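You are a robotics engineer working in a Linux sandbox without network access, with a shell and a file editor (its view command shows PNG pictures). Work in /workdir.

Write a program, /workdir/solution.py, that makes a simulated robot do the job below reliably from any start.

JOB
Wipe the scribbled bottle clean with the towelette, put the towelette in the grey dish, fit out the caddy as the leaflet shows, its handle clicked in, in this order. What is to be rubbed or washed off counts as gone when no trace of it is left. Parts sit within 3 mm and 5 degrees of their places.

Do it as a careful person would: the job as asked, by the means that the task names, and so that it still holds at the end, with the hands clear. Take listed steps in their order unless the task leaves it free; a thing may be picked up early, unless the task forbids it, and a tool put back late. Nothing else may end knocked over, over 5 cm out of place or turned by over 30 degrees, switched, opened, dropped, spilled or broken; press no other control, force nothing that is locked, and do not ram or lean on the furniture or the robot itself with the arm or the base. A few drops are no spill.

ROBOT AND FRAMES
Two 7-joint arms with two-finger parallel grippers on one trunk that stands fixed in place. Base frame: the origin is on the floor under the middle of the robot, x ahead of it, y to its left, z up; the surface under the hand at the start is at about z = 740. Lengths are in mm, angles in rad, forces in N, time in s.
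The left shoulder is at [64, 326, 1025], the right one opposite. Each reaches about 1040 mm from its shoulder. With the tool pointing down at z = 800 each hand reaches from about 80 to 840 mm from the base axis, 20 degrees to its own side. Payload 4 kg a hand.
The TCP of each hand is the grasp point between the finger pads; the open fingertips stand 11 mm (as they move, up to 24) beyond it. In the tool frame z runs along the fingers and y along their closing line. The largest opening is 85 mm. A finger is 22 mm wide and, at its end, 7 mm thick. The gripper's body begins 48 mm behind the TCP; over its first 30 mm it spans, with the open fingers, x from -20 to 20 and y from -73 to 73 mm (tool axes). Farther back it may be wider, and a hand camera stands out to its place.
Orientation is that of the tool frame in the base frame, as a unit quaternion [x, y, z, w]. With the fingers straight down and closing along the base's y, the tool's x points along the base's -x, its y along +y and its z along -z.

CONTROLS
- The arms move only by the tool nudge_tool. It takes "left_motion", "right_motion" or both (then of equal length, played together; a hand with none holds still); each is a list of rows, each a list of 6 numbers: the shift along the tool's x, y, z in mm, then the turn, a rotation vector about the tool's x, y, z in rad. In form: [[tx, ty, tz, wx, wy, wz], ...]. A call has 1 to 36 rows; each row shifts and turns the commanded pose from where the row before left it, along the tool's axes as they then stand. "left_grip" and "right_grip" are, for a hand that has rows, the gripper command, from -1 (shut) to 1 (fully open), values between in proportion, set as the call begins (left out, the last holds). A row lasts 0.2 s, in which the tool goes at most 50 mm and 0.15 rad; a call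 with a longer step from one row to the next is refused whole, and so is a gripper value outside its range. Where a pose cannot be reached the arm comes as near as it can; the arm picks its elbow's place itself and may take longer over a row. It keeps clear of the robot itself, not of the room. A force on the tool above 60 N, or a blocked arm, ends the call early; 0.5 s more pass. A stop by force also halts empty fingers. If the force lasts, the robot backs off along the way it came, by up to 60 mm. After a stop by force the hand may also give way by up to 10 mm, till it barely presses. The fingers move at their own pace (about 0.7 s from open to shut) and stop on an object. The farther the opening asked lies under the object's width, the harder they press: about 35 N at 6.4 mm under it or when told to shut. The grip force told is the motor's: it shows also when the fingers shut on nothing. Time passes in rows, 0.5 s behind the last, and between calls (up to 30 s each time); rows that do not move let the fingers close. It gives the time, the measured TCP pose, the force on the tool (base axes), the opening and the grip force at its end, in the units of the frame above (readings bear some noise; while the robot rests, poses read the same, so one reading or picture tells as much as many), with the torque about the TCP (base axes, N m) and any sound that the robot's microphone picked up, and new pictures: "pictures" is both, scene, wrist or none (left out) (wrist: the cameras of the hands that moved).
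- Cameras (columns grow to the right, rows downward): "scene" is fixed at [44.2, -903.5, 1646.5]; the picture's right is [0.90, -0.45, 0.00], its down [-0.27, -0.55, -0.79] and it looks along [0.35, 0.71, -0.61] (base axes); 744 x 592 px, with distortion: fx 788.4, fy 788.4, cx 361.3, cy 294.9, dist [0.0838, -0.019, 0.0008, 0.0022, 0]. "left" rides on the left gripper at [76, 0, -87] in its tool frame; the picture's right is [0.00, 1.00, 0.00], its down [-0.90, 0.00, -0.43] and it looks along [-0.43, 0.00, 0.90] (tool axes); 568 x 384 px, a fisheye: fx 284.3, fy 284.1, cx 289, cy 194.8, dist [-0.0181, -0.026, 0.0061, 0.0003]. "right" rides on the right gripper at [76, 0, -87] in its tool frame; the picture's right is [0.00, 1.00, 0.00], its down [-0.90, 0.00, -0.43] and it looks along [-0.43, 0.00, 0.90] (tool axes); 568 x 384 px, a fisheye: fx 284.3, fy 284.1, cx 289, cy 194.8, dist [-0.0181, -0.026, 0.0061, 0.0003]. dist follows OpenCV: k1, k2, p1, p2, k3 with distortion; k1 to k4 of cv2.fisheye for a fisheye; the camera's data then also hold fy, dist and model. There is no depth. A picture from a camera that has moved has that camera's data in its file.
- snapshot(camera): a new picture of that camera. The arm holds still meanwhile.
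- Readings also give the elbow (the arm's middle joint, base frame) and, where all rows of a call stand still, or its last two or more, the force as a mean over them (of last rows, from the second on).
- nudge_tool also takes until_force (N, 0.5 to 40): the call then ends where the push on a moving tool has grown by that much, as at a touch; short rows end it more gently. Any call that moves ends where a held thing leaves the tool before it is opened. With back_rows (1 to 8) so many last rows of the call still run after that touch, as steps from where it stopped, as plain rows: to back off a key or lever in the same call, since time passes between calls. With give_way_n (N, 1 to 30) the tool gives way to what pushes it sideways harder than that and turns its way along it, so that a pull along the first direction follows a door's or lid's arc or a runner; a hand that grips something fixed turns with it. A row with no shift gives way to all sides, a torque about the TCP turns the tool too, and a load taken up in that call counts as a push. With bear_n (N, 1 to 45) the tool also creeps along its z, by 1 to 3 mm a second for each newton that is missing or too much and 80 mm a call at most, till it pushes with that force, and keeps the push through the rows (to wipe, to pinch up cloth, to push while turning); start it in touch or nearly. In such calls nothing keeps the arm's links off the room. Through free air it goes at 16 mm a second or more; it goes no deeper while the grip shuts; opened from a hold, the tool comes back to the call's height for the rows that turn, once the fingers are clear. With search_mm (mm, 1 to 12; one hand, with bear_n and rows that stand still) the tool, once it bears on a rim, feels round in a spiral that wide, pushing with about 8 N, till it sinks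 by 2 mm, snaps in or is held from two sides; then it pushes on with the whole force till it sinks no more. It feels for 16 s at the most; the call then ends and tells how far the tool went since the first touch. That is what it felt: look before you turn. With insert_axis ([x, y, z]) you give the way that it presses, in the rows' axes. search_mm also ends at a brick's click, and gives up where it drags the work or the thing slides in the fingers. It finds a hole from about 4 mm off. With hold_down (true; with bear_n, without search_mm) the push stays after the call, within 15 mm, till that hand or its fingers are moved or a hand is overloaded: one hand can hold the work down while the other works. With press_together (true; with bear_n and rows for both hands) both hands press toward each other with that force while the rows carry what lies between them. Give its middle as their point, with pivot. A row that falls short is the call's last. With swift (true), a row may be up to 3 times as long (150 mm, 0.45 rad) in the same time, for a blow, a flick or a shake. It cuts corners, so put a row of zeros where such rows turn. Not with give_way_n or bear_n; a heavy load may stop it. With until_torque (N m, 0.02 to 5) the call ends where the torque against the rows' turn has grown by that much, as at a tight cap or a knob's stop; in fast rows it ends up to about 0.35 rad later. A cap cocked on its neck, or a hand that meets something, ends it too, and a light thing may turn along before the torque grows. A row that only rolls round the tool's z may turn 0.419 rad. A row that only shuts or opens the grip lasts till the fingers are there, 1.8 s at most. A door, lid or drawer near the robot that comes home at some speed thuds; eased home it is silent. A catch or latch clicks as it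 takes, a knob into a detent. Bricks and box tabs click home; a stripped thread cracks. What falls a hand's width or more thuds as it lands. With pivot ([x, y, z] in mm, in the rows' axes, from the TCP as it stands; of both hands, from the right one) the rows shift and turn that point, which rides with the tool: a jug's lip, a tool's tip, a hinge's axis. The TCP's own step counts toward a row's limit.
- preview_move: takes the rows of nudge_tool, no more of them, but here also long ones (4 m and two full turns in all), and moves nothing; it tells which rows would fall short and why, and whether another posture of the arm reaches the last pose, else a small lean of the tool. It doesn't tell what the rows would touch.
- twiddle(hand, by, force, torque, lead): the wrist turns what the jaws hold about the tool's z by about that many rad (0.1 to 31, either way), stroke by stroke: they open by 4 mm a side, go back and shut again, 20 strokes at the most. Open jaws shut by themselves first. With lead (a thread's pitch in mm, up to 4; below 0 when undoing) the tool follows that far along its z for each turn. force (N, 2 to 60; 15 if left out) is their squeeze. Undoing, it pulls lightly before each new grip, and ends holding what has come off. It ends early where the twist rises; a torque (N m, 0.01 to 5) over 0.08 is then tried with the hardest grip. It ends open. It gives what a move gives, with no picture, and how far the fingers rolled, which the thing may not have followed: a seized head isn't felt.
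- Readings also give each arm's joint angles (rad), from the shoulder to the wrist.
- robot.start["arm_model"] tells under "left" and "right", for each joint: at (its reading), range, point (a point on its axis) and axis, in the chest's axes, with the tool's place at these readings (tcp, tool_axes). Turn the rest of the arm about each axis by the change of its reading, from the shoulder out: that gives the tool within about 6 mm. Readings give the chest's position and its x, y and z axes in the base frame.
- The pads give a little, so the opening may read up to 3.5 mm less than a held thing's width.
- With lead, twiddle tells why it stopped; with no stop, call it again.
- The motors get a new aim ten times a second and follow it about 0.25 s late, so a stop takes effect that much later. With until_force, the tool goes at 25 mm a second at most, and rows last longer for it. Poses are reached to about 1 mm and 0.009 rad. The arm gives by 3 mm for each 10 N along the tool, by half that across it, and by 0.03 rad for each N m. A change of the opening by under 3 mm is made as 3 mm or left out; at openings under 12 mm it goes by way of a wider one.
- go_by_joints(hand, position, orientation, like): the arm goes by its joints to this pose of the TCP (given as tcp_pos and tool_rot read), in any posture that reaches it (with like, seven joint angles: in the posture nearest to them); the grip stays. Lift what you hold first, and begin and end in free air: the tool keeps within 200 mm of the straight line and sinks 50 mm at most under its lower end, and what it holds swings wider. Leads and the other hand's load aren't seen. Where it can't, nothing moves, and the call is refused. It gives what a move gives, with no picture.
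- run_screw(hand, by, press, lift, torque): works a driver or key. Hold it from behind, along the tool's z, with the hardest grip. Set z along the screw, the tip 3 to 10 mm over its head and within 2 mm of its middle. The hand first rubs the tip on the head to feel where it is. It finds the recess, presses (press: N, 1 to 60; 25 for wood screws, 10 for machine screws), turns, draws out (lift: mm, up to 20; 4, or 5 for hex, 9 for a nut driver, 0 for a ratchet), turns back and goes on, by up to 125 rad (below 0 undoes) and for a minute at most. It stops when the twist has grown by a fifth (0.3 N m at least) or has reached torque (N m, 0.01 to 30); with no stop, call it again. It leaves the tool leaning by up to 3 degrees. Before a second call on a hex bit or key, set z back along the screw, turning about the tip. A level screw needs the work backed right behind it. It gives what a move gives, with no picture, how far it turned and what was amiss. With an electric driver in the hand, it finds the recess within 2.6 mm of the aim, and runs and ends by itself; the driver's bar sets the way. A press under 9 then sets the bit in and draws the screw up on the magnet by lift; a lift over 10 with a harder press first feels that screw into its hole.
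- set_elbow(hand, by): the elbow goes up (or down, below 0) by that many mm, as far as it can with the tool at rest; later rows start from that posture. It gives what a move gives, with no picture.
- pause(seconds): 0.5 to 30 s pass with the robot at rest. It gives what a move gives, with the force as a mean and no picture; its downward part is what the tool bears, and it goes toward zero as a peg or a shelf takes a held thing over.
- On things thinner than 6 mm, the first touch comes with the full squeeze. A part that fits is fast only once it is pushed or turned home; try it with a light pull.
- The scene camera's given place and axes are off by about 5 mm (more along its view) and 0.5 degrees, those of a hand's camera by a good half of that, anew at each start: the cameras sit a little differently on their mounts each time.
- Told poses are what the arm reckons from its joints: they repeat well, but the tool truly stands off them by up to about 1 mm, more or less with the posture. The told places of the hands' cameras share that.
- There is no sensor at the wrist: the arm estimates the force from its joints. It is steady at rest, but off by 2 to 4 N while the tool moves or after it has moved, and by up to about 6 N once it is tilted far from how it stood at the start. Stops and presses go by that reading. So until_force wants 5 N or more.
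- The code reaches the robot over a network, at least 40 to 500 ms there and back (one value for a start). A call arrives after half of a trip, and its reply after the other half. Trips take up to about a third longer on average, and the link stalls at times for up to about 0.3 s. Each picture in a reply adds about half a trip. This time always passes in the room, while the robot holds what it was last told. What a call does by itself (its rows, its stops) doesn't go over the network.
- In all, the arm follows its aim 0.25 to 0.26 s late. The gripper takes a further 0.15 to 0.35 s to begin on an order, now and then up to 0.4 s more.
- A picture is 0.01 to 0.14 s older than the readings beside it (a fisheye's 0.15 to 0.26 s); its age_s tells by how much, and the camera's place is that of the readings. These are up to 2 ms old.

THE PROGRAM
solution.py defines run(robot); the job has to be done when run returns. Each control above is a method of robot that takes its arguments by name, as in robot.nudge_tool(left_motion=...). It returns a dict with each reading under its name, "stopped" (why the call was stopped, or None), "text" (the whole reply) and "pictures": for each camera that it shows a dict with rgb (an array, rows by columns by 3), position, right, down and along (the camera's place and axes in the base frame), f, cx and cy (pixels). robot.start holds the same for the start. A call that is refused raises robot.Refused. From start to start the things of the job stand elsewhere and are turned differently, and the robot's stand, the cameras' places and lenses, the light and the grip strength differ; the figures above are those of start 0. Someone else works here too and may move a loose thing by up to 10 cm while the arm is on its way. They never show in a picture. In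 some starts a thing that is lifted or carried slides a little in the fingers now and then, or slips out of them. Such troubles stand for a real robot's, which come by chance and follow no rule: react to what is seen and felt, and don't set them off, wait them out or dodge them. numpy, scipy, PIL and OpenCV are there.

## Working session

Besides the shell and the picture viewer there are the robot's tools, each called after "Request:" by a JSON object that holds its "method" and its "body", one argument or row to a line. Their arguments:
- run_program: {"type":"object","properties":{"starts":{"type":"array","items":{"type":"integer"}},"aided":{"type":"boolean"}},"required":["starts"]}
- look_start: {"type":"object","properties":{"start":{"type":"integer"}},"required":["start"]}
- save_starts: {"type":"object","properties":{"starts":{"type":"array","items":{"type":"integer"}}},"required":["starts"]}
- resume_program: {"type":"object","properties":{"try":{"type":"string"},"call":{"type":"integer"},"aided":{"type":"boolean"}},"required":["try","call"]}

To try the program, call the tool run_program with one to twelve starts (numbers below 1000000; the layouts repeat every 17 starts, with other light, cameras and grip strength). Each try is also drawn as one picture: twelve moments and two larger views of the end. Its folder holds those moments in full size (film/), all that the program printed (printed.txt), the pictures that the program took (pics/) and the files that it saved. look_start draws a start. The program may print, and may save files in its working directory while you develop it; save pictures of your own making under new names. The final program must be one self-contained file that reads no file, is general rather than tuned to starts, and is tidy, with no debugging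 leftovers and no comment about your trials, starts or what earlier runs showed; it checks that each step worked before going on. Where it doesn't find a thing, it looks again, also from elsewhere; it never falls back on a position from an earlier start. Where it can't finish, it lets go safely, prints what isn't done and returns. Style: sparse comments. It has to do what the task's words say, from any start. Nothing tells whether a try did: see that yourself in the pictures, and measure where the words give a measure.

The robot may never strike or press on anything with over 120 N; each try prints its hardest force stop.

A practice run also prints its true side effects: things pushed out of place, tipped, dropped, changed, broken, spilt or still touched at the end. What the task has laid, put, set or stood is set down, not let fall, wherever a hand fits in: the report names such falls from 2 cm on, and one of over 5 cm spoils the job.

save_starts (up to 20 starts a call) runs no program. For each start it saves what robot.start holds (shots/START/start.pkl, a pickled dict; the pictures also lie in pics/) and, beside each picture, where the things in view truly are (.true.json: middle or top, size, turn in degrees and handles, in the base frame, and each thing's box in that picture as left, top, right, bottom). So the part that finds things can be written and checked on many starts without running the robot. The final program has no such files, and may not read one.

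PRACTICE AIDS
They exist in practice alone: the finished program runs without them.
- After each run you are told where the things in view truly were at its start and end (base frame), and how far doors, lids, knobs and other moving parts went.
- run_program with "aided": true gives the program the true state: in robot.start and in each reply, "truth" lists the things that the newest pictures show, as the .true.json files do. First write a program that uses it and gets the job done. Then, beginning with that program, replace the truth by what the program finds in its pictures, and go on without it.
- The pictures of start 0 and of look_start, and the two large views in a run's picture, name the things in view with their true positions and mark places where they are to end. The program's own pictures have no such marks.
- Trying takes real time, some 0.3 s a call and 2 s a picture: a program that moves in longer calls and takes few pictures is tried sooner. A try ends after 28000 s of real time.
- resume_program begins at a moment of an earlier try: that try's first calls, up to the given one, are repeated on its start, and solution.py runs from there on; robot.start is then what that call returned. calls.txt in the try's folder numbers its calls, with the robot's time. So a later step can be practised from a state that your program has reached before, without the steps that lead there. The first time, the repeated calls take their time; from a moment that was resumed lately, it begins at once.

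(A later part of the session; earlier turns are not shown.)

```bash
cd /workdir/dev; python3 rep.py 020 | grep -v "true misfit"
```

```text
== 020_start124 calls 317 takes long2 firs1 seco1 bott2 oil1 foam1 crea1 deod1 talc1 hand3 side 2 rest 0 pass 1
   27 TEST DROP long divider at [654. 412. 963.] 
   91 TEST DROP conditioner bottle at [381.  14. 866.] 
   265 TEST DROP handle at [681. 304. 966.] 
   310 The job is done. 
== 020_start125 calls 69 takes long1 side 0 rest 0 pass 0
   27 TEST DROP long divider at [580. 316. 964.] 
   35 there is no way to move the long divider x9
   68 Not done: fitting out the caddy (it did not work after many tries). 
== 020_start126 calls 72 takes long1 side 0 rest 0 pass 0
   26 TEST DROP long divider at [617. 387. 903.] 
   35 there is no way to move the long divider x9
   71 Not done: fitting out the caddy (it did not work after many tries). 
== 020_start127 calls 77 takes long1 side 0 rest 0 pass 0
   28 TEST DROP long divider at [749. 462. 946.] 
   36 there is no way to move the long divider x9
   75 Not done: fitting out the caddy (it did not work after many tries). 
== 020_start128 calls 412 takes long4 firs1 seco1 bott4 oil2 foam1 crea2 deod1 talc2 hand3 side 2 rest 2 pass 1
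   26 TEST DROP long divider at [690. 359. 935.] 
   37 long divider is not where it was x2
   104 TEST DROP conditioner bottle at [ 698. -117.  962.] 
   315 dish is not where it was 
   355 TEST DROP handle at [727. 277. 931.] 
   405 The job is done. 
== 020_start129 calls 361 takes long2 firs1 seco1 bott3 oil1 foam2 crea1 deod1 talc1 hand1 side 3 rest 1 pass 0
   26 TEST DROP long divider at [708. 337. 946.] 
   98 TEST DROP conditioner bottle at [ 567. -103.  985.] 
   163 dish is not where it was 
   178 bath foam is not where it was 
   293 TEST DROP handle at [739. 225. 967.] 
   301 there is no way to move the handle x9
   359 Not done: fitting out the caddy (it did not work after many tries). 
== 020_start130 calls 67 takes long1 side 0 rest 0 pass 0
   26 TEST DROP long divider at [657. 314. 957.] 
   34 there is no way to move the long divider x9
   66 Not done: fitting out the caddy (it did not work after many tries). 
== 020_start131 calls 412 takes long3 firs1 seco1 bott3 oil2 foam1 crea2 deod2 talc1 hand3 side 2 rest 1 pass 1
   26 TEST DROP long divider at [ 669.  421. 1015.] 
   38 long divider is not where it was 
   99 TEST DROP conditioner bottle at [532.  13. 990.] 
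   336 TEST DROP handle at [772. 334. 938.] 
   344 there is no way to move the handle x2
   405 The job is done. 
== 020_start132 calls 55 takes  side 0 rest 0 pass 0
   54 Not done: finding the things; wiping the bottle; putting the bottle down; putting the towelette in t 
== 020_start133 calls 165 takes long11 side 0 rest 0 pass 9
   26 TEST DROP long divider at [ 646.  269. 1003.] 
   49 long divider was not met as expected x3
   88 fingers do not get round the long divider 
   102 long divider was not met as expected x5
   155 Not done: fitting out the caddy (it did not work after many tries). 
== 020_start134 calls 456 takes long2 firs1 seco3 bott5 oil1 foam2 crea1 deod1 talc1 hand3 side 4 rest 2 pass 2
   26 TEST DROP long divider at [632. 409. 999.] 
   36 there is no way to move the long divider x3
   93 left hand was stopped: stopped: the held thing left the tool 
   100 there is no way to move the second short divider 
   145 TEST DROP conditioner bottle at [560. -36. 983.] 
   402 TEST DROP handle at [668. 294. 966.] 
   447 The job is done. 
== 020_start135 calls 405 takes long3 firs1 seco1 bott3 oil1 foam1 crea2 deod1 talc2 hand3 side 1 rest 1 pass 1
   26 TEST DROP long divider at [588. 321. 932.] 
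   46 long divider was not met as expected 
   116 TEST DROP conditioner bottle at [ 406. -154.  934.] 
   325 TEST DROP handle at [591. 298. 937.] 
   398 The job is done. 
```

```bash
cd /workdir/dev; wc -l src/*; cat ../runs/020_start132/out.txt | head -60; cat ../runs/020_start132/printed.txt | head -30
```

```text
   155 src/00_geom.py
   360 src/10_motion.py
   239 src/20_things.py
   108 src/22_grasps.py
    31 src/25_palette.py
   155 src/30_vision.py
   355 src/35_finding.py
   349 src/40_cell.py
   282 src/50_plan.py
   242 src/55_handling.py
   290 src/60_wiping.py
   224 src/70_fitting.py
    73 src/80_main.py
  2863 total
[1] survey 
 [20] doubt handle ->
 [20] locate handle
  [22] doubt second short divider ->
  [22] hunt handle -> [480 37 889] False
  [24] hunt handle -> [451 259 823] False
  [26] hunt handle -> [545 278 758] False
  [28] doubt towelette ->
  [28] doubt first short divider ->
  [28] hunt handle -> [553 264 794] False
  [46] hunt handle -> [527 295 840] False
  [48] hunt handle -> [538 263 774] False
  [50] hunt handle -> [574 241 774] False
  [52] hunt handle -> [521 264 796] False
  [54] hunt handle -> [546 253 801] False
Not done: finding the things; wiping the bottle; putting the bottle down; putting the towelette in the dish; fitting out the caddy (the handle cannot be found).
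[54] let_go 
 [54] recover 
real 237 cpu 20 [54] let_go 
 [54] recover 
```

```bash
cd /workdir/dev; cat src/40_cell.py
```

```text
# ---------------------------------------------------------------- looking

SURVEY = {'right': ((480, -300, -90), (600, -90, -90), (620, -350, 90), (480, -110, 90)),
          'left': ((560, 330, 90), (590, 90, 90), (460, 230, -90), (580, 480, -90))}


def aimed(eye, target, up):
    """The tool pose whose camera, at eye, shows the target above the fingers."""
    way = unit(target - eye)
    return frame(eye, unit(up - way * (up @ way)), way) @ turn(0, 0.26, 0) @ shift(-MOUNT[:3, 3])


class Cell(Scene):
    """The robot in the scene: it takes pictures and keeps track of where things are."""

    def __init__(self, robot):
        super().__init__()
        self.robot, self.reply = robot, dict(robot.start)
        self.hands = self.left, self.right = Hand(self, 'left'), Hand(self, 'right')
        self.cameras = {hand.side: Camera(robot.start['pictures'][hand.side]) for hand in self.hands}
        self.bundle = make_bundle()
        self.walls = [block((-300, 110), (-280, 280), (0, 1110))]
        self.waiting = list(self.slots)
        self.fitted = []
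        self.places = {}
        self.sounds = []
        self.stuck = None
        self.failed_spots = []

    def call(self, name, **arguments):
        try:
            reply = getattr(self.robot, name)(**arguments)
        except self.robot.Refused as refusal:
            raise Trouble(f'{name} was refused: {refusal}')
        self.reply.update(reply)
        self.sounds += [line for line in reply['text'].splitlines() if line.startswith('heard')]
        return reply

    def holder(self, thing):
        return next((hand for hand in self.hands if hand.load is thing), None)

    def distance(self, points, radii, ignore=(), floor=TABLE - 1.5):
        """The free distance round each ball."""
        free = points[:, 2] - floor
        for wall in self.walls:
            free = np.minimum(free, box_distance(points, wall))
        for thing in self.things:
            if thing.pose is not None and thing not in ignore:
                local = carry(inverse(thing.pose), points)
                near = (np.abs(local - thing.middle) - thing.half).max(1) < radii + 80
                if near.any():
                    free[near] = np.minimum(free[near], thing.distance(local[near]))
        return free - radii

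    def look(self, hand):
        """Takes a picture, and doubts every thing that it does not show in its place."""
        hand.send([hand.aim], pictures='wrist')
        balls = [h.balls(h.load is self.bundle) for h in self.hands]
        view = self.add_view(self.cameras[hand.side], self.reply['pictures'][hand.side], hand.reading('tcp_pos'),
                             (np.vstack([b[0] for b in balls]), np.concatenate([b[1] for b in balls])))
        for h in self.hands:
            if h.load not in (None, self.bundle):
                pose = h.at @ inverse(h.grasp)
                distance, angle = gap(pose, h.load.pose)
                h.load.moved(pose, view.number if distance > 0.5 or angle > 0.004 else h.load.since, IN_HAND)
        for thing in self.things:
            if thing.pose is None or thing.doubted or thing in (self.stand, self.leaflet) or self.holder(thing):
                continue
            if thing in self.dividers and thing in self.fitted:
                continue
            bare = self.sights(thing, [view])[0].bareness(thing.pose)
            if bare > (0.25 if thing in (self.caddy, self.dish) else 0.5) + 0.25 * thing.vouched:
                self.doubt(thing, view.number)
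        return view

    def doubt(self, thing, since):
        thing.doubted, thing.since, thing.front_known = True, since, False

    def views_of(self, thing, most=8):
        return [view for view in self.views if view.number >= thing.since][-most:]

    def hidden(self, eye, points, ignore=()):
        """The share of the points that something hides from the eye."""
        lengths = np.linalg.norm(points - eye, axis=1)
        rays, hit = (points - eye) / lengths[:, None], np.zeros(len(points), bool)
        for thing in self.things:
            if thing.pose is not None and thing not in ignore:
                hit |= box_hits(carry(inverse(thing.pose), eye), rays @ thing.pose[:3, :3], thing.boxes) < lengths - 6
        for hand in self.hands:
            if hand.busy:
                middles, radii = hand.balls(False)
                along = np.clip(rays @ (middles - eye).T, 0, lengths[:, None])
                hit |= (np.linalg.norm(eye + along[..., None] * rays[:, None] - middles, axis=-1) < radii).any(1)
        return hit.mean()

    def peek(self, points, reach=260, heights=(1.45, 1.15, 0.85), toward=None, unlike=(), ignore=()):
        """Brings a free camera to where it sees the points, if possible from a new side, and takes a picture."""
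        points = np.atleast_2d(points)
        target, options = points.mean(0), []
        for height in heights:
            for side in np.arange(-math.pi, math.pi, math.pi / 8):
                way = math.cos(height) * heading(side + (toward or 0)) + math.sin(height) * UP
                eye = target + reach * way
                cost = 5 * self.hidden(eye, points, ignore) + (0 if toward is None else 2.5 * abs(side))
                cost += sum(6 * max(way @ unit(view.eye - target) - 0.6, 0) for view in unlike)
                poses = np.array([aimed(eye, target, heading(a)) for a in np.arange(8) * math.pi / 4])
                for hand in self.hands:
                    if not hand.busy and hand.load in (None, self.bundle):
                        effort = np.linalg.norm(eye - hand.aim[:3, 3]) / 600 + (hand.load is not None)
                        rolls = posture(hand.shoulder, np.array([hand.aim, *poses]))[4]
                        spins = np.abs(rolls[1:] - rolls[0])
                        options += [(cost + effort + 0.25 * spin + 3 * max(0.3 - slack, 0), hand, T)
                                    for T, spin, slack in zip(poses, spins, hand.slack(poses)) if slack > 0.04]
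        tries = 0
        for _, hand, T in sorted(options, key=lambda option: option[0]):
            apart = 5.0 if hand.other.busy else None
            if hand.room(T[None], FULL_OPENING, hand.load, hand.grasp, apart=apart)[0] < 22:
                continue
            if not hand.other.busy and np.linalg.norm(hand.other.at[:2, 3] - target[:2]) < 250:
                hand.other.park()
            try:
                hand.travel(T, None if hand.load else FULL_OPENING)
            except NoWay:
                tries += 1
                if tries == 4:
                    break
            else:
                return self.look(hand)
        raise NoWay('no camera gets a view of the place')

    def tour(self):
        """Pictures of the whole table from above."""
        views = []
        for hand in (self.right, self.left):
            if hand.busy or hand.load not in (None, self.bundle):
                continue
            if not hand.other.busy:
                hand.other.park()
            for x, y, yaw in SURVEY[hand.side]:
                try:
                    hand.travel(hanging((x, y, 1085), math.radians(yaw)), None if hand.load else FULL_OPENING)
                except NoWay:
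                    continue
                views.append(self.look(hand))
        return views

    def survey(self):
        """Finds everything and corrects the mounts of both cameras on the way."""
        self.left.reset(self.left.rest)
        x, y, yaw = SURVEY['right'][0]
        self.right.reset(hanging((x, y, 1085), math.radians(yaw)))
        views = self.tour()
        self.find_table(views)
        shares = {}
        for thing in (self.caddy, self.leaflet, self.dish, self.towelette, self.stand, *self.bottles, self.leaflet):
            if thing is self.leaflet:
                thing.pose = self.find_leaflet(views)
            elif thing is self.stand:
                pose, shares[thing] = self.find_kit(views, self.waiting)
                self.set_stand(pose, 0)
            else:
                thing.pose, shares[thing] = self.search(thing, views)
        sure = [thing for thing in (self.caddy, self.dish, *self.bottles, *self.slots)
                if shares[self.stand if thing in self.slots else thing] > 0.25]
        fits = [(self.sights(thing, views), thing.pose, thing.pivot, thing.play) for thing in sure]
        for thing, pose in zip(sure, self.adjust(fits, (6, 4, 3, 2, 2), list(self.cameras.values()))):
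            thing.pose = pose
        for thing, share in shares.items():
            if share <= 0.25:
                self.doubt(self.handle if thing is self.stand else thing, 0)
        self.clear_doubts()
        self.fence()

    def fence(self):
        """What lies beyond the things of the job has not been looked at, so the hands keep out of it."""
        corners = np.vstack([carry(thing.pose, thing.balls[:, :3]) for thing in self.things])
        far, left, right = corners[:, 0].max(), corners[:, 1].max() + 90, min(corners[:, 1].min(), -420) - 110
        self.walls += [block((0, 1500), (left, 1500), (0, 870)), block((0, 1500), (-1500, right), (0, 870)),
                       block((far + 20, 2000), (-1500, 1500), (0, 2000))]

    def set_stand(self, pose, since):
        if pose is not None:
            self.stand.moved(pose, since, STANDING)
            for thing in self.waiting:
                thing.moved(pose @ self.slots[thing], since, IN_SLOT)

    def set_caddy(self, pose, since):
        """What is in the caddy goes with it."""
        for thing in self.fitted:
            thing.pose = pose @ inverse(self.caddy.pose) @ thing.pose
            thing.since = max(thing.since, since)
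        self.caddy.moved(pose, since, STANDING)

    def track(self, thing, most=8, fresh=1):
        """Refines a thing's pose on the pictures since it last moved; the fresh ones must show it there."""
        view = self.views[-fresh]
        newest = self.sights(thing, self.views[-fresh:])
        if not thing.doubted:
            pose = self.adjust([(newest, thing.pose, thing.pivot, thing.freedom)], (9, 5, 3, 2))[0]
            if not self.borne_out(newest, pose):
                if thing.vouched:
                    thing.vouched = False
                    return
                self.doubt(thing, view.number)
        if thing.doubted:
            raise Trouble(f'the {thing.name} is not where it was')
        views = self.views_of(thing, most)
        if len(views) > fresh:
            joint = self.adjust([(self.sights(thing, views), thing.pose, thing.pivot, thing.freedom)], (4, 3, 2))[0]
            shares = [self.outline_share(newest, T) or 0 for T in (pose, joint)]
            if shares[0] - shares[1] > 0.25 and np.linalg.norm(carry(pose, thing.middle) - thing.centre) > 2.5:
                thing.since = view.number
            else:
                pose = joint
        if thing is self.caddy:
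            self.set_caddy(pose, thing.since)
        thing.pose = pose

    def hangs_still(self, hand):
        """Whether the hand's own picture shows both ends of its load where they were."""
        thing = hand.load
        points, ways, off, weight = self.sights(thing, self.views[-1:])[0].measure(thing.pose, 5)
        ends = np.abs(unit(ways) @ hand.at[:3, 1]) < 0.6
        far = np.linalg.norm(points - hand.at[:3, 3], axis=1) > 50
        hits = (weight > 0) & (np.abs(off) < 3.5)
        return all(hits[ends & part].mean() > 0.45 for part in (far, ~far) if (ends & part).sum() > 3) and hits.any()

    def side_view(self, hand):
        """The other hand's camera looks at the load from beside the fingers, if it can."""
        thing, busy = hand.load, hand.busy
        way = hand.at[:3, 1] * np.sign(hand.at[:2, 1] @ (hand.other.rest - hand.at)[:2, 3])
        points = carry(thing.pose, thing.middle * np.array([(1, 1, 0.1), (1, 1, 0.6), (1, 1, 1.1)]))
        hand.busy = True
        with contextlib.suppress(NoWay):
            self.peek(points, 210, (0.25, 0.5, 0.8), math.atan2(way[1], way[0]), ignore=(thing,))
            hand.other.park()
        hand.busy = busy

    def check_grasp(self, hand, wary=False):
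        """Measures how the load sits in the fingers; it may have slid down or tipped about the pads."""
        thing, tool = hand.load, hand.at
        if thing in self.bottles and not wary and self.hangs_still(hand):
            return
        if thing in self.bottles:
            self.side_view(hand)
        sights = self.sights(thing, self.views_of(thing, 4))
        pads = tool @ shift(0, 0, tip_reach(hand.opening) - 14) @ turn(0, math.atan2(-tool[2, 0], -tool[2, 2]), 0)
        steps = np.array([(0, 0, slide, 0, tip, 0) for tip in np.arange(-12, 13) * 0.04
                          for slide in np.arange(-10, 52, 2.0)])
        poses = pads @ twist(steps) @ inverse(pads) @ thing.pose
        pixels = self.agreement(sights, thing.pose)[1]
        scores = self.score(sights, poses) / max(pixels, 1) - np.abs(steps) @ (0, 0, 0.002, 0, 0.3, 0)
        starts = thing.pose, poses[np.where(steps[:, 4] == 0, scores, -np.inf).argmax()], poses[scores.argmax()]
        play = SWINGING if thing in self.bottles and len(sights) == 1 else IN_HAND
        fits = [self.adjust([(sights, pose, pads, play)], (6, 4, 3, 2))[0] for pose in starts]
        merits = [(self.outline_share(sights, pose) or 0) + self.agreement(sights, pose)[0] / 2 for pose in fits]
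        pose = fits[np.argmax(np.add(merits, (0.08, 0.03, 0)))]
        hand.astray = pixels > 300 and not self.borne_out(sights, pose, 0.25)
        if hand.astray:
            raise Trouble(f'the {thing.name} hangs awry in the fingers')
        change = inverse(pads) @ pose @ inverse(thing.pose) @ pads
        fine = thing in self.dividers or thing is self.handle and len({sight.view.camera for sight in sights}) > 1
        if not fine and np.linalg.norm(rotvec(change)) < 0.04 and abs(change[0, 3]) < 2.5:
            pose = shift(pads[:3, 2] * change[2, 3]) @ thing.pose
        thing.pose, hand.grasp = pose, inverse(pose) @ tool

    def clear_doubts(self):
        for _ in range(3):
            for thing in self.things:
                if thing.doubted:
                    self.locate(thing)

    def locate(self, thing):
        """Finds a thing that has fallen or was moved, looking from more and more places."""
        last, thing.pose = thing.pose, None
        target = np.array([560.0, 0, TABLE + 30]) if last is None else carry(last, thing.middle)
        around = None if last is None else target.copy()
        try:
            for attempt in range(9):
                if attempt == 4:
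                    views, around = self.tour(), None
                else:
                    target[2] = min(target[2], TABLE + 50)
                    cloud = target + np.array([(0, 0, 0), (50, 0, 0), (-50, 0, 0), (0, 50, 0), (0, -50, 0)])
                    self.peek(cloud, 310, unlike=self.views_of(thing, 2), ignore=(thing,))
                    views = self.views_of(thing, 3 + attempt // 2)
                if len(views) < 2:
                    continue
                pose, play, sure = self.hunt(thing, views, around, last)
                if sure:
                    break
                if pose is not None:
                    target = carry(pose, thing.middle)
            else:
                raise GiveUp(f'the {thing.name} cannot be found')
        finally:
            thing.pose = last
        self.found(thing, pose, play, views[0].number)
        thing.vouched = last is not None and np.linalg.norm(thing.centre - carry(last, thing.middle)) < 4

    def hunt(self, thing, views, around, last):
        """The likeliest pose of a thing, the play that this pose has, and whether the pictures bear it out."""
        sights, guesses = self.sights(thing, views), []
        radius = np.inf if around is None else 330
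        if thing in self.waiting:
            stand = self.find_kit(views, self.waiting)[0]
            guesses += [] if stand is None else [(stand @ self.slots[thing], IN_SLOT, 1.1)]
        elif last is not None and thing.play is not IN_HAND:
            guesses.append((last, thing.play, 1.15))
        if thing in self.places and self.caddy.pose is not None:
            guesses += [(self.caddy.pose @ place, IN_CADDY, 1.15) for place in self.places[thing][:2]]
        guesses.append((self.search(thing, views, around, radius, thing.rests)[0], STANDING, 1.1))
        if thing.grasps:
            guesses.append((self.tumbled(sights, around, radius, last), LOOSE, 1.0))
        best = -np.inf, None, None
        for pose, play, favour in guesses:
            if pose is not None:
                if thing in self.bottles and tilt_of(pose) < 0.22 and pose[2, 3] < TABLE + 22:
                    middle = carry(pose, thing.middle)
                    floor = TABLE + CADDY_FLOOR * self.within_caddy(middle)
                    pose, play = upright(*middle[:2], floor, yaw_of(pose)), STANDING
                thing.pose = pose
                pose = self.adjust([(sights, pose, thing.pivot, play)], (5, 3, 2))[0]
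                thing.pose = None
                best = max(best, (favour * self.score(sights, pose[None])[0], pose, play), key=lambda b: b[0])
        _, pose, play = best
        if pose is None:
            return None, None, False
        seen = [self.agreement([sight], pose) for sight in sights]
        seen = [share for share, pixels in seen if pixels > 200]
        if thing is self.towelette:
            return pose, play, len(seen) > 1 and self.cloth_heap(pose, views) is not None
        fits = len(seen) > 1 and min(seen) > -0.2 and np.mean(seen) > 0.1
        return pose, play, fits and (self.outline_share(sights, pose) or 0) > 0.35

    def within_caddy(self, points):
        return (np.abs(carry(inverse(self.caddy.pose), points)[..., :2]) < (115, 71)).all(-1)

    def found(self, thing, pose, play, since):
        if thing is self.caddy:
            self.set_caddy(pose, since)
        elif play is IN_SLOT:
            self.set_stand(upright(*carry(pose, -self.slots[thing][:3, 3])[:2], TABLE, yaw_of(pose)), since)
        for group in (self.fitted, self.waiting):
            if thing in group and play is not IN_SLOT:
                group.remove(thing)
        thing.moved(pose, since, play)
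```

```bash
cd /workdir/dev; cat src/35_finding.py
```

```text
# ---------------------------------------------------------------- finding things

FACE_X, FACE_Z = np.arange(-16, 16.1, 0.5), np.arange(3, 93, 0.5)
MOUNT_PLAY = np.array([2.5, 2.5, 4, 0.005, 0.005, 0.005])


def twist(steps):
    return stacked(Rotation.from_rotvec(steps[..., 3:].reshape(-1, 3)), steps[..., :3].reshape(-1, 3))


def twist_rows(T, points, ways):
    """How a twist of the frame T moves the points along the ways."""
    local, ways = carry(inverse(T), points), ways @ T[:3, :3]
    return np.c_[ways, np.cross(local, ways)]


class Sight:
    """What one view can tell about one thing, given what else is known to stand in it."""

    def __init__(self, view, thing, others):
        self.view, self.thing = view, thing
        self.near = view.robot
        self.trust = np.where(view.over_table, 1.0, 0.1 if thing.colour in (PALE, PRINT) else 0.6)
        for other in others:
            if other.pose is not None and other.since <= view.number:
                view.depth(other)
            if other in view.depths:
                depth = view.depths[other][1]
                self.near = np.minimum(self.near, depth)
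                if other.colour in (thing.colour, PRINT):
                    covered = ndimage.binary_dilation(np.isfinite(depth))
                    self.trust[covered] = 0.4 if other.colour == PRINT and thing.colour != PALE else 0.1

    def samples(self, poses):
        """For each pose: where the thing's sample points fall in the picture, and how many pixels each stands for."""
        thing, view = self.thing, self.view
        seen_from = (inverse(view.pose) @ poses).astype(np.float32)
        turned = seen_from[:, :3, :3].transpose(0, 2, 1)
        points = thing.points.astype(np.float32) @ turned + seen_from[:, None, :3, 3]
        facing = -np.einsum('nsi,nsi->ns', thing.normals.astype(np.float32) @ turned, points)
        distance = np.sqrt(np.einsum('nsi,nsi->ns', points, points))
        u, v, shown = view.camera.project(points)
        shown &= (facing > 0) & (coarse(self.near, u, v) > distance - 8)
        return u, v, shown * facing * thing.patch * view.camera.focal[0] ** 2 / np.maximum(distance, 60) ** 3

    def evidence(self, poses):
        """For each pose: the pixels that fit the thing less those that don't, and all that should show it."""
        u, v, pixels = self.samples(poses)
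        fit = 2 * View.match[self.view.code(u, v), self.thing.colours] - 1
        return (pixels * np.where(fit > 0, fit * coarse(self.trust, u, v), fit)).sum(1), pixels.sum(1)

    def bareness(self, pose):
        """The share of the thing's place in the picture that shows the table's wood instead."""
        u, v, pixels = self.samples(pose[None])
        pixels = pixels * (self.thing.colours != BROWN)
        return (pixels * View.table[self.view.code(u, v), WOOD]).sum() / max(pixels.sum(), 450)

    def skin(self, pose, points, normals):
        """The colours at points of the thing's surface, and how squarely each is seen."""
        view = self.view
        toward = carry(inverse(pose), view.eye) - points
        u, v, shown = view.project(carry(pose, points))
        shown &= coarse(self.near, u, v) > np.linalg.norm(toward, axis=-1) - 8
        rgb = cv2.remap(view.rgb(), u.astype(np.float32), v.astype(np.float32), cv2.INTER_LINEAR)
        return rgb, shown * np.maximum((unit(toward) * normals).sum(-1), 0)

    def marks(self, pose):
        """Where thin light lines lie on the front of the scribbled bottle, and where that can be told."""
        x, z = np.meshgrid(FACE_X, FACE_Z)
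        bulge = np.clip((np.abs(x) - 10) / 17, 0, 1)
        rgb, square = self.skin(pose, np.dstack([x, -1 - 15 * np.sqrt(1 - bulge ** 2), z]), (0, -1, 0))
        level = np.log(cv2.GaussianBlur(rgb[..., 1], (0, 0), 0.8) + 12)
        clear = ndimage.minimum_filter(square, (13, 5)) > 0.2
        return clear * (level - ndimage.grey_opening(ndimage.median_filter(level, 3), (19, 1))), clear

    def edges(self, pose):
        """Points of the outline, of colour borders and of a top's rim, their outward ways, and both colours."""
        thing, view = self.thing, self.view
        eye = carry(inverse(pose), view.eye)
        toward = unit(eye - thing.edge_points)
        front = np.einsum('nfi,ni->nf', thing.edge_faces[..., :3], toward) > 0
        colours = thing.edge_faces[..., 3].astype(int)
        crown = (thing.edge_points[:, 2] > thing.crown) & (toward[:, 2] > 0.3)
        border = front.all(1) & ((colours[:, 0] != colours[:, 1]) | crown)
        across = np.cross(toward, thing.edge_runs)
        length = np.linalg.norm(across, axis=1)
        keep = ((front[:, 0] != front[:, 1]) | border) & (length > 0.3 * np.linalg.norm(thing.edge_runs, axis=1))
        points, border, length = thing.edge_points[keep], border[keep], length[keep]
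        ways = unit(across[keep]) * np.where(front[keep, :1], 1, -1)
        inner = np.where(front[keep, 0], *colours[keep].T)
        outer = np.where(border, colours[keep, 1], -1)
        distance = np.linalg.norm(points - eye, axis=1)
        beside = box_hits(eye, unit(points + 3 * ways - eye), thing.boxes, -0.5, 0.3)
        keep = border | np.isinf(beside) | ((beside > distance - 6) & (inner != thing.colour))
        points, ways = carry(pose, points), ways @ pose[:3, :3].T
        u, v, shown = view.project(points)
        keep &= shown & (coarse(ndimage.minimum_filter(self.near, 3), u, v) > distance - 8)
        return points[keep], ways[keep], inner[keep], outer[keep], length[keep]

    def measure(self, pose, reach):
        """Looks across each edge for the place where it truly lies.

        Returns the points, their outward ways in pixels a millimetre, the pixels that each is off, and weights.
        """
        view = self.view
        points, ways, inner, outer, length = self.edges(pose)
        if not len(points):
            return points, ways, length, length
        scale = view.camera.focal[0] / np.linalg.norm(points - view.eye, axis=1)[:, None]
        steps = np.arange(-reach - 3, reach + 3.5)
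        u, v, shown = view.project(points[:, None] + steps[:, None] * (ways / scale)[:, None])
        codes = view.code(u, v)
        own = np.where(outer[:, None] < 0, View.rim[codes, inner[:, None]],
                       (1 + View.table[codes, inner[:, None]] - View.table[codes, outer[:, None]]) / 2)
        pixels = cv2.remap(view.raw, u.astype(np.float32), v.astype(np.float32), cv2.INTER_LINEAR)
        own = np.where((inner == outer)[:, None], 2.5 * np.log(pixels.sum(-1) + 30.0), own)
        drop = (own[:, 1:-5] + own[:, 2:-4] - own[:, 4:-2] - own[:, 5:-1]) / 2
        best = (drop * np.exp(-0.5 * (steps[3:-3] / (reach + 1)) ** 2)).argmax(1)
        rows = np.arange(len(points))
        window = rows[:, None], best[:, None] + np.arange(7)
        rgb = pixels[window] ** 2.0
        slope = np.einsum('nsi,ni->ns', np.diff(rgb, axis=1), unit(rgb[:, 5] - rgb[:, 1]))
        slope = np.maximum(slope * (0.5, 1, 1, 1, 1, 0.5), 0) ** 2 + 1e-6
        off = best - reach + slope @ (np.arange(6) - 2.5) / slope.sum(1)
        found = (drop[rows, best] > 0.3) & shown.all(1)
        return points, ways * scale, off, found * np.minimum(length * scale[:, 0] / 4, 1)


class Scene:
    """The things of the job, the pictures of them, and the search for their poses."""

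    def __init__(self):
        self.bottles = make_bottles()
        self.scribbled, self.oil, _, self.tube = self.bottles[:4]
        self.dividers = (make_divider('long divider', 113.5), make_divider('first short divider', 69.5),
                         make_divider('second short divider', 69.5))
        self.handle, self.caddy, self.dish = make_handle(), make_caddy(), make_dish()
        self.stand, self.leaflet, self.towelette = make_stand(), make_leaflet(), make_towelette()
        self.slots = dict(zip((self.handle, *self.dividers),
                              (shift(0, 60, 6), shift(0, 20, 5), shift(0, -20, 5), shift(0, -60, 5))))
        self.things = [self.leaflet, self.caddy, self.dish, self.stand, self.towelette, *self.slots, *self.bottles]
        self.views = []
        self.count = 0
        self.table_sides = None
        self.random = np.random.default_rng(1)

    def add_view(self, camera, picture, tcp, balls):
        view = View(camera, picture, tcp, balls, self.count)
        if self.table_sides is not None:
            view.over_table = self.inside_table(view.ground()) > 6
        self.count += 1
        self.views = self.views[-15:] + [view]
        return view

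    def inside_table(self, points):
        return -(points[..., :2] @ self.table_sides[:, :2].T + self.table_sides[:, 2]).max(-1)

    def find_table(self, views):
        grid = np.stack(np.meshgrid(np.arange(100, 1200, 8), np.arange(-800, 1000, 8), TABLE), -1)[:, :, 0]
        wood = np.zeros(grid.shape[:2])
        for view in views:
            u, v, shown = view.project(grid)
            wood = np.maximum(wood, shown * View.table[view.code(u, v), WOOD])
        labels, count = ndimage.label(ndimage.binary_opening(wood > 0.8, np.ones((4, 4))))
        if not count:
            raise Trouble('the table is not in view')
        top = labels == 1 + np.bincount(labels.ravel())[1:].argmax()
        self.table_sides = ConvexHull(grid[top][:, :2]).equations
        for view in self.views:
            view.over_table = self.inside_table(view.ground()) > 6

    def sights(self, thing, views):
        return [Sight(view, thing, [other for other in self.things if other is not thing]) for view in views]

    @staticmethod
    def score(sights, poses):
        return np.concatenate([sum(sight.evidence(poses[i:i + 400])[0] for sight in sights)
                               for i in range(0, len(poses), 400)])

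    @staticmethod
    def agreement(sights, pose):
        """The share of a thing's pixels that fit, from -1 to 1, and their number."""
        fit, pixels = np.sum([sight.evidence(pose[None]) for sight in sights], 0)[:, 0]
        return fit / max(pixels, 1), pixels

    def spots(self, sights, probes, size, around=None, radius=np.inf, count=8):
        """Places over which the views agree with the probes, each a height and a colour."""
        heights, colours = np.array(probes).T
        grid = np.stack(np.meshgrid(np.arange(150, 1050, 8), np.arange(-650, 700, 8), heights), -1)
        valid = self.inside_table(grid[:, :, 0]) > 0
        if around is not None:
            valid &= np.linalg.norm(grid[:, :, 0, :2] - around[:2], axis=-1) < radius
        votes, points = np.zeros(valid.shape), grid[valid]
        for sight in sights:
            u, v, shown = sight.view.project(points)
            shown &= coarse(sight.near, u, v) > np.linalg.norm(points - sight.view.eye, axis=-1) - 25
            fit = View.match[sight.view.code(u, v), colours.astype(int)]
            votes[valid] += (shown * (fit * coarse(sight.trust, u, v) - 0.4 * (1 - fit))).sum(1)
        votes = ndimage.gaussian_filter(np.maximum(votes, 0), max(size / 16, 0.8))
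        peaks = np.argwhere((votes == ndimage.maximum_filter(votes, 2 * round(size / 16) + 3)) & (votes > 0))
        peaks = peaks[np.argsort(-votes[tuple(peaks.T)])[:count]]
        return grid[peaks[:, 0], peaks[:, 1], 0, :2]

    @staticmethod
    def resting(spots, rest, middle, yaws=12):
        """Poses of a thing at rest, with a point of it over each spot."""
        rest = shift(*-carry(rest, middle)[:2], 0) @ rest
        return np.array([upright(x, y, TABLE, 2 * math.pi * k / yaws) @ rest
                         for x, y in spots for k in range(yaws)]).reshape(-1, 4, 4)

    def climb(self, sights, poses, steps, rounds=11):
        """Improves the best of the poses by ever smaller random steps, and returns the winner."""
        middle = sights[0].thing.middle
        scores = self.score(sights, poses)
        for k in range(rounds):
            best = np.argsort(-scores)[:max(round(20 * 0.72 ** k), 2)]
            poses, brood = poses[best], 14 + 2 * k
            draws = self.random.normal(size=(len(poses), brood, 6)) * steps * 0.76 ** k
            draws *= self.random.random(draws.shape) < 0.7
            draws[:, 0] = 0
            moves, young = twist(draws), np.repeat(poses, brood, 0)
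            centres = carry(young, middle[None])[:, 0]
            moves[:, :3, 3] += centres - np.einsum('nij,nj->ni', moves[:, :3, :3], centres)
            young = moves @ young
            scores = self.score(sights, young).reshape(-1, brood)
            poses, scores = young[np.arange(len(poses)) * brood + scores.argmax(1)], scores.max(1)
        return poses[scores.argmax()]

    def adjust(self, fits, reaches=(6, 4, 2, 2), cameras=()):
        """Fits outlines by least squares. Each fit is (sights, pose, pivot, play of a twist about the pivot).

        The mounts of the cameras named are corrected too. Returns the poses.
        """
        play = np.concatenate([fit[3] for fit in fits] + [MOUNT_PLAY] * len(cameras))
        state = np.zeros((len(fits) + len(cameras), 6))
        for row, camera in zip(state[len(fits):], cameras):
            row[:] = *camera.correction[:3, 3], *rotvec(camera.correction)
        poses = [fit[1] for fit in fits]
        for reach in reaches:
            blocks, offs, weights = [np.zeros((0, len(play)))], [[]], [[]]
            for i, (sights, _, pivot, _) in enumerate(fits):
                for sight in sights:
                    points, ways, off, weight = sight.measure(poses[i], reach)
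                    rows = np.zeros((len(off), *state.shape))
                    rows[:, i] = twist_rows(pivot, points, ways)
                    if sight.view.camera in cameras:
                        rows[:, len(fits) + cameras.index(sight.view.camera)] = -twist_rows(sight.view.pose, points, ways)
                    blocks.append(rows.reshape(len(off), len(play)))
                    offs.append(off)
                    weights.append(weight * min(1, 30 / max(weight.sum(), 1)))
            rows, off, weight = np.vstack(blocks), np.concatenate(offs), np.concatenate(weights)
            step = np.zeros(len(play))
            for width in reach * np.array([0.8, 0.5, 0.35, 0.35]):
                pull = weight / (1 + ((off - rows @ step) / width) ** 2) / 0.7 ** 2
                step = np.linalg.solve(rows.T * pull @ rows + np.diag(play ** -2.0),
                                       rows.T @ (pull * off) - state.ravel() / play ** 2)
            state += step.reshape(state.shape)
            moves = twist(state)
            poses = [pivot @ move @ inverse(pivot) @ pose for move, (_, pose, pivot, _) in zip(moves, fits)]
            for camera, move in zip(cameras, moves[len(fits):]):
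                camera.correction = move
        return poses

    @staticmethod
    def outline_share(sights, pose):
        """The share of a thing's plain edges that are found where they should be, or None if there are too few.

        It is less where the edges that face one way are missing.
        """
        hits, facing = [], []
        for sight in sights:
            points, ways, off, weight = sight.measure(pose, 2)
            hit = (weight > 0) & (np.abs(off) < 1.6)
            plain = hit | (coarse(sight.trust, *sight.view.project(points)[:2]) > 0.2)
            hits.append(hit[plain])
            facing.append(np.abs(ways[plain] @ pose[:3, :3]).argmax(1))
        hits, facing = np.concatenate(hits), np.concatenate(facing)
        if len(hits) < 10:
            return None
        return min([hits.mean()] + [2 * hits[facing == k].mean() for k in range(3) if (facing == k).sum() > 14])

    def borne_out(self, sights, pose, least=0.3):
        """Whether the pictures show the thing in this pose, as far as they can tell."""
        outline = self.outline_share(sights, pose)
        if outline is not None:
            return outline >= least
        return max(sight.bareness(pose) for sight in sights) < 0.4

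    def search(self, thing, views, around=None, radius=np.inf, rests=None):
        """The best pose of a thing that rests on the table, and how well it fits."""
        sights, poses = self.sights(thing, views), []
        for rest in rests or thing.rests[:1]:
            points = carry(rest, thing.points)
            axis = carry(rest, thing.middle) * np.c_[np.ones((4, 2)), (0.25, 0.8, 1.4, 1.95)]
            colours = thing.colours[np.linalg.norm(points - axis[:, None], axis=-1).argmin(1)]
            spots = self.spots(sights, np.c_[TABLE + axis[:, 2], colours], np.sort(thing.half)[1], around, radius)
            poses.append(self.resting(spots, rest, thing.middle))
        poses = np.concatenate(poses)
        if not len(poses):
            return None, -1
        size = min(max(thing.half.max() / 6, 10), 25)
        pose = self.climb(sights, poses, np.array([size, size, 0, 0, 0, 0.25]))
        return pose, self.agreement(sights, pose)[0]

    def tumbled(self, sights, around, radius, last):
        """The best pose of a thing that may lean or lie on something in any way."""
        thing = sights[0].thing
        anchor = np.array([0, 0, 130.0]) if thing is self.handle else thing.middle
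        colour = PALE if thing is self.handle else thing.colour
        turns = Rotation.random(260, random_state=self.random)
        seeds = [stacked(turns, (x, y, z) - turns.apply(anchor))
                 for z in TABLE + np.array([20, 45, 75, 105, 140])
                 for x, y in self.spots(sights, [(z, colour)], 20, around, radius, 3)]
        seeds += [] if last is None else [[raised(last, dz) for dz in range(-100, 1, 4)]]
        if not seeds:
            return None
        poses = np.concatenate(seeds)
        poses = poses[carry(poses, thing.points[::6])[..., 2].min(1) > TABLE - 12]
        return self.climb(sights, poses, np.array([12, 12, 12, 0.3, 0.3, 0.3]), 15) if len(poses) else None

    def cloth_heap(self, pose, views):
        """The middle of the pale patch on the table near a pose, or None."""
        steps = np.arange(-110, 111, 4)
        grid = pose[:3, 3] + np.stack(np.meshgrid(steps, steps, 6), -1)[:, :, 0]
        votes = np.zeros(grid.shape[:2])
        for sight in self.sights(self.towelette, views):
            u, v, shown = sight.view.project(grid)
            shown &= coarse(sight.near, u, v) > np.linalg.norm(grid - sight.view.eye, axis=-1) - 10
            fit = 2 * View.match[sight.view.code(u, v), PALE] - 1
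            votes += shown * np.where(fit > 0, fit * (coarse(sight.trust, u, v) > 0.5), 1.5 * fit)
        depth = ndimage.distance_transform_edt(np.pad(votes > 0.3, 1))[1:-1, 1:-1]
        return grid[depth > 0.75 * depth.max()].mean(0) if depth.max() > 3.5 else None

    def find_leaflet(self, views):
        """The leaflet leans back at the far side of the table."""
        sights = self.sights(self.leaflet, views)
        poses = np.array([upright(x, y, TABLE, yaw - math.pi / 2) for x in range(700, 1100, 30)
                          for y in range(-400, 500, 40) for yaw in (-0.3, 0, 0.3)])
        return self.climb(sights, poses, np.array([20, 25, 0, 0, 0, 0.12]))

    def find_kit(self, views, members):
        """Finds the stand by the parts that wait in it."""
        kit = make_kit({thing: self.slots[thing] for thing in members})
        others = [thing for thing in self.things if thing is not self.stand and thing not in members]
        sights = [Sight(view, kit, others) for view in views]
        sleeve = carry(self.slots[self.handle], (0, 0, 130))
        poses = self.resting(self.spots(sights, [(TABLE + sleeve[2], PALE)], 24, count=12), np.eye(4), sleeve, 48)
        if self.stand.pose is not None:
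            poses = np.concatenate([poses, [self.stand.pose]])
        if not len(poses):
            return None, -1
        pose = self.climb(sights, poses, np.array([12, 12, 0, 0, 0, 0.08]), 13)
        return pose, self.agreement(sights, pose)[0]
```

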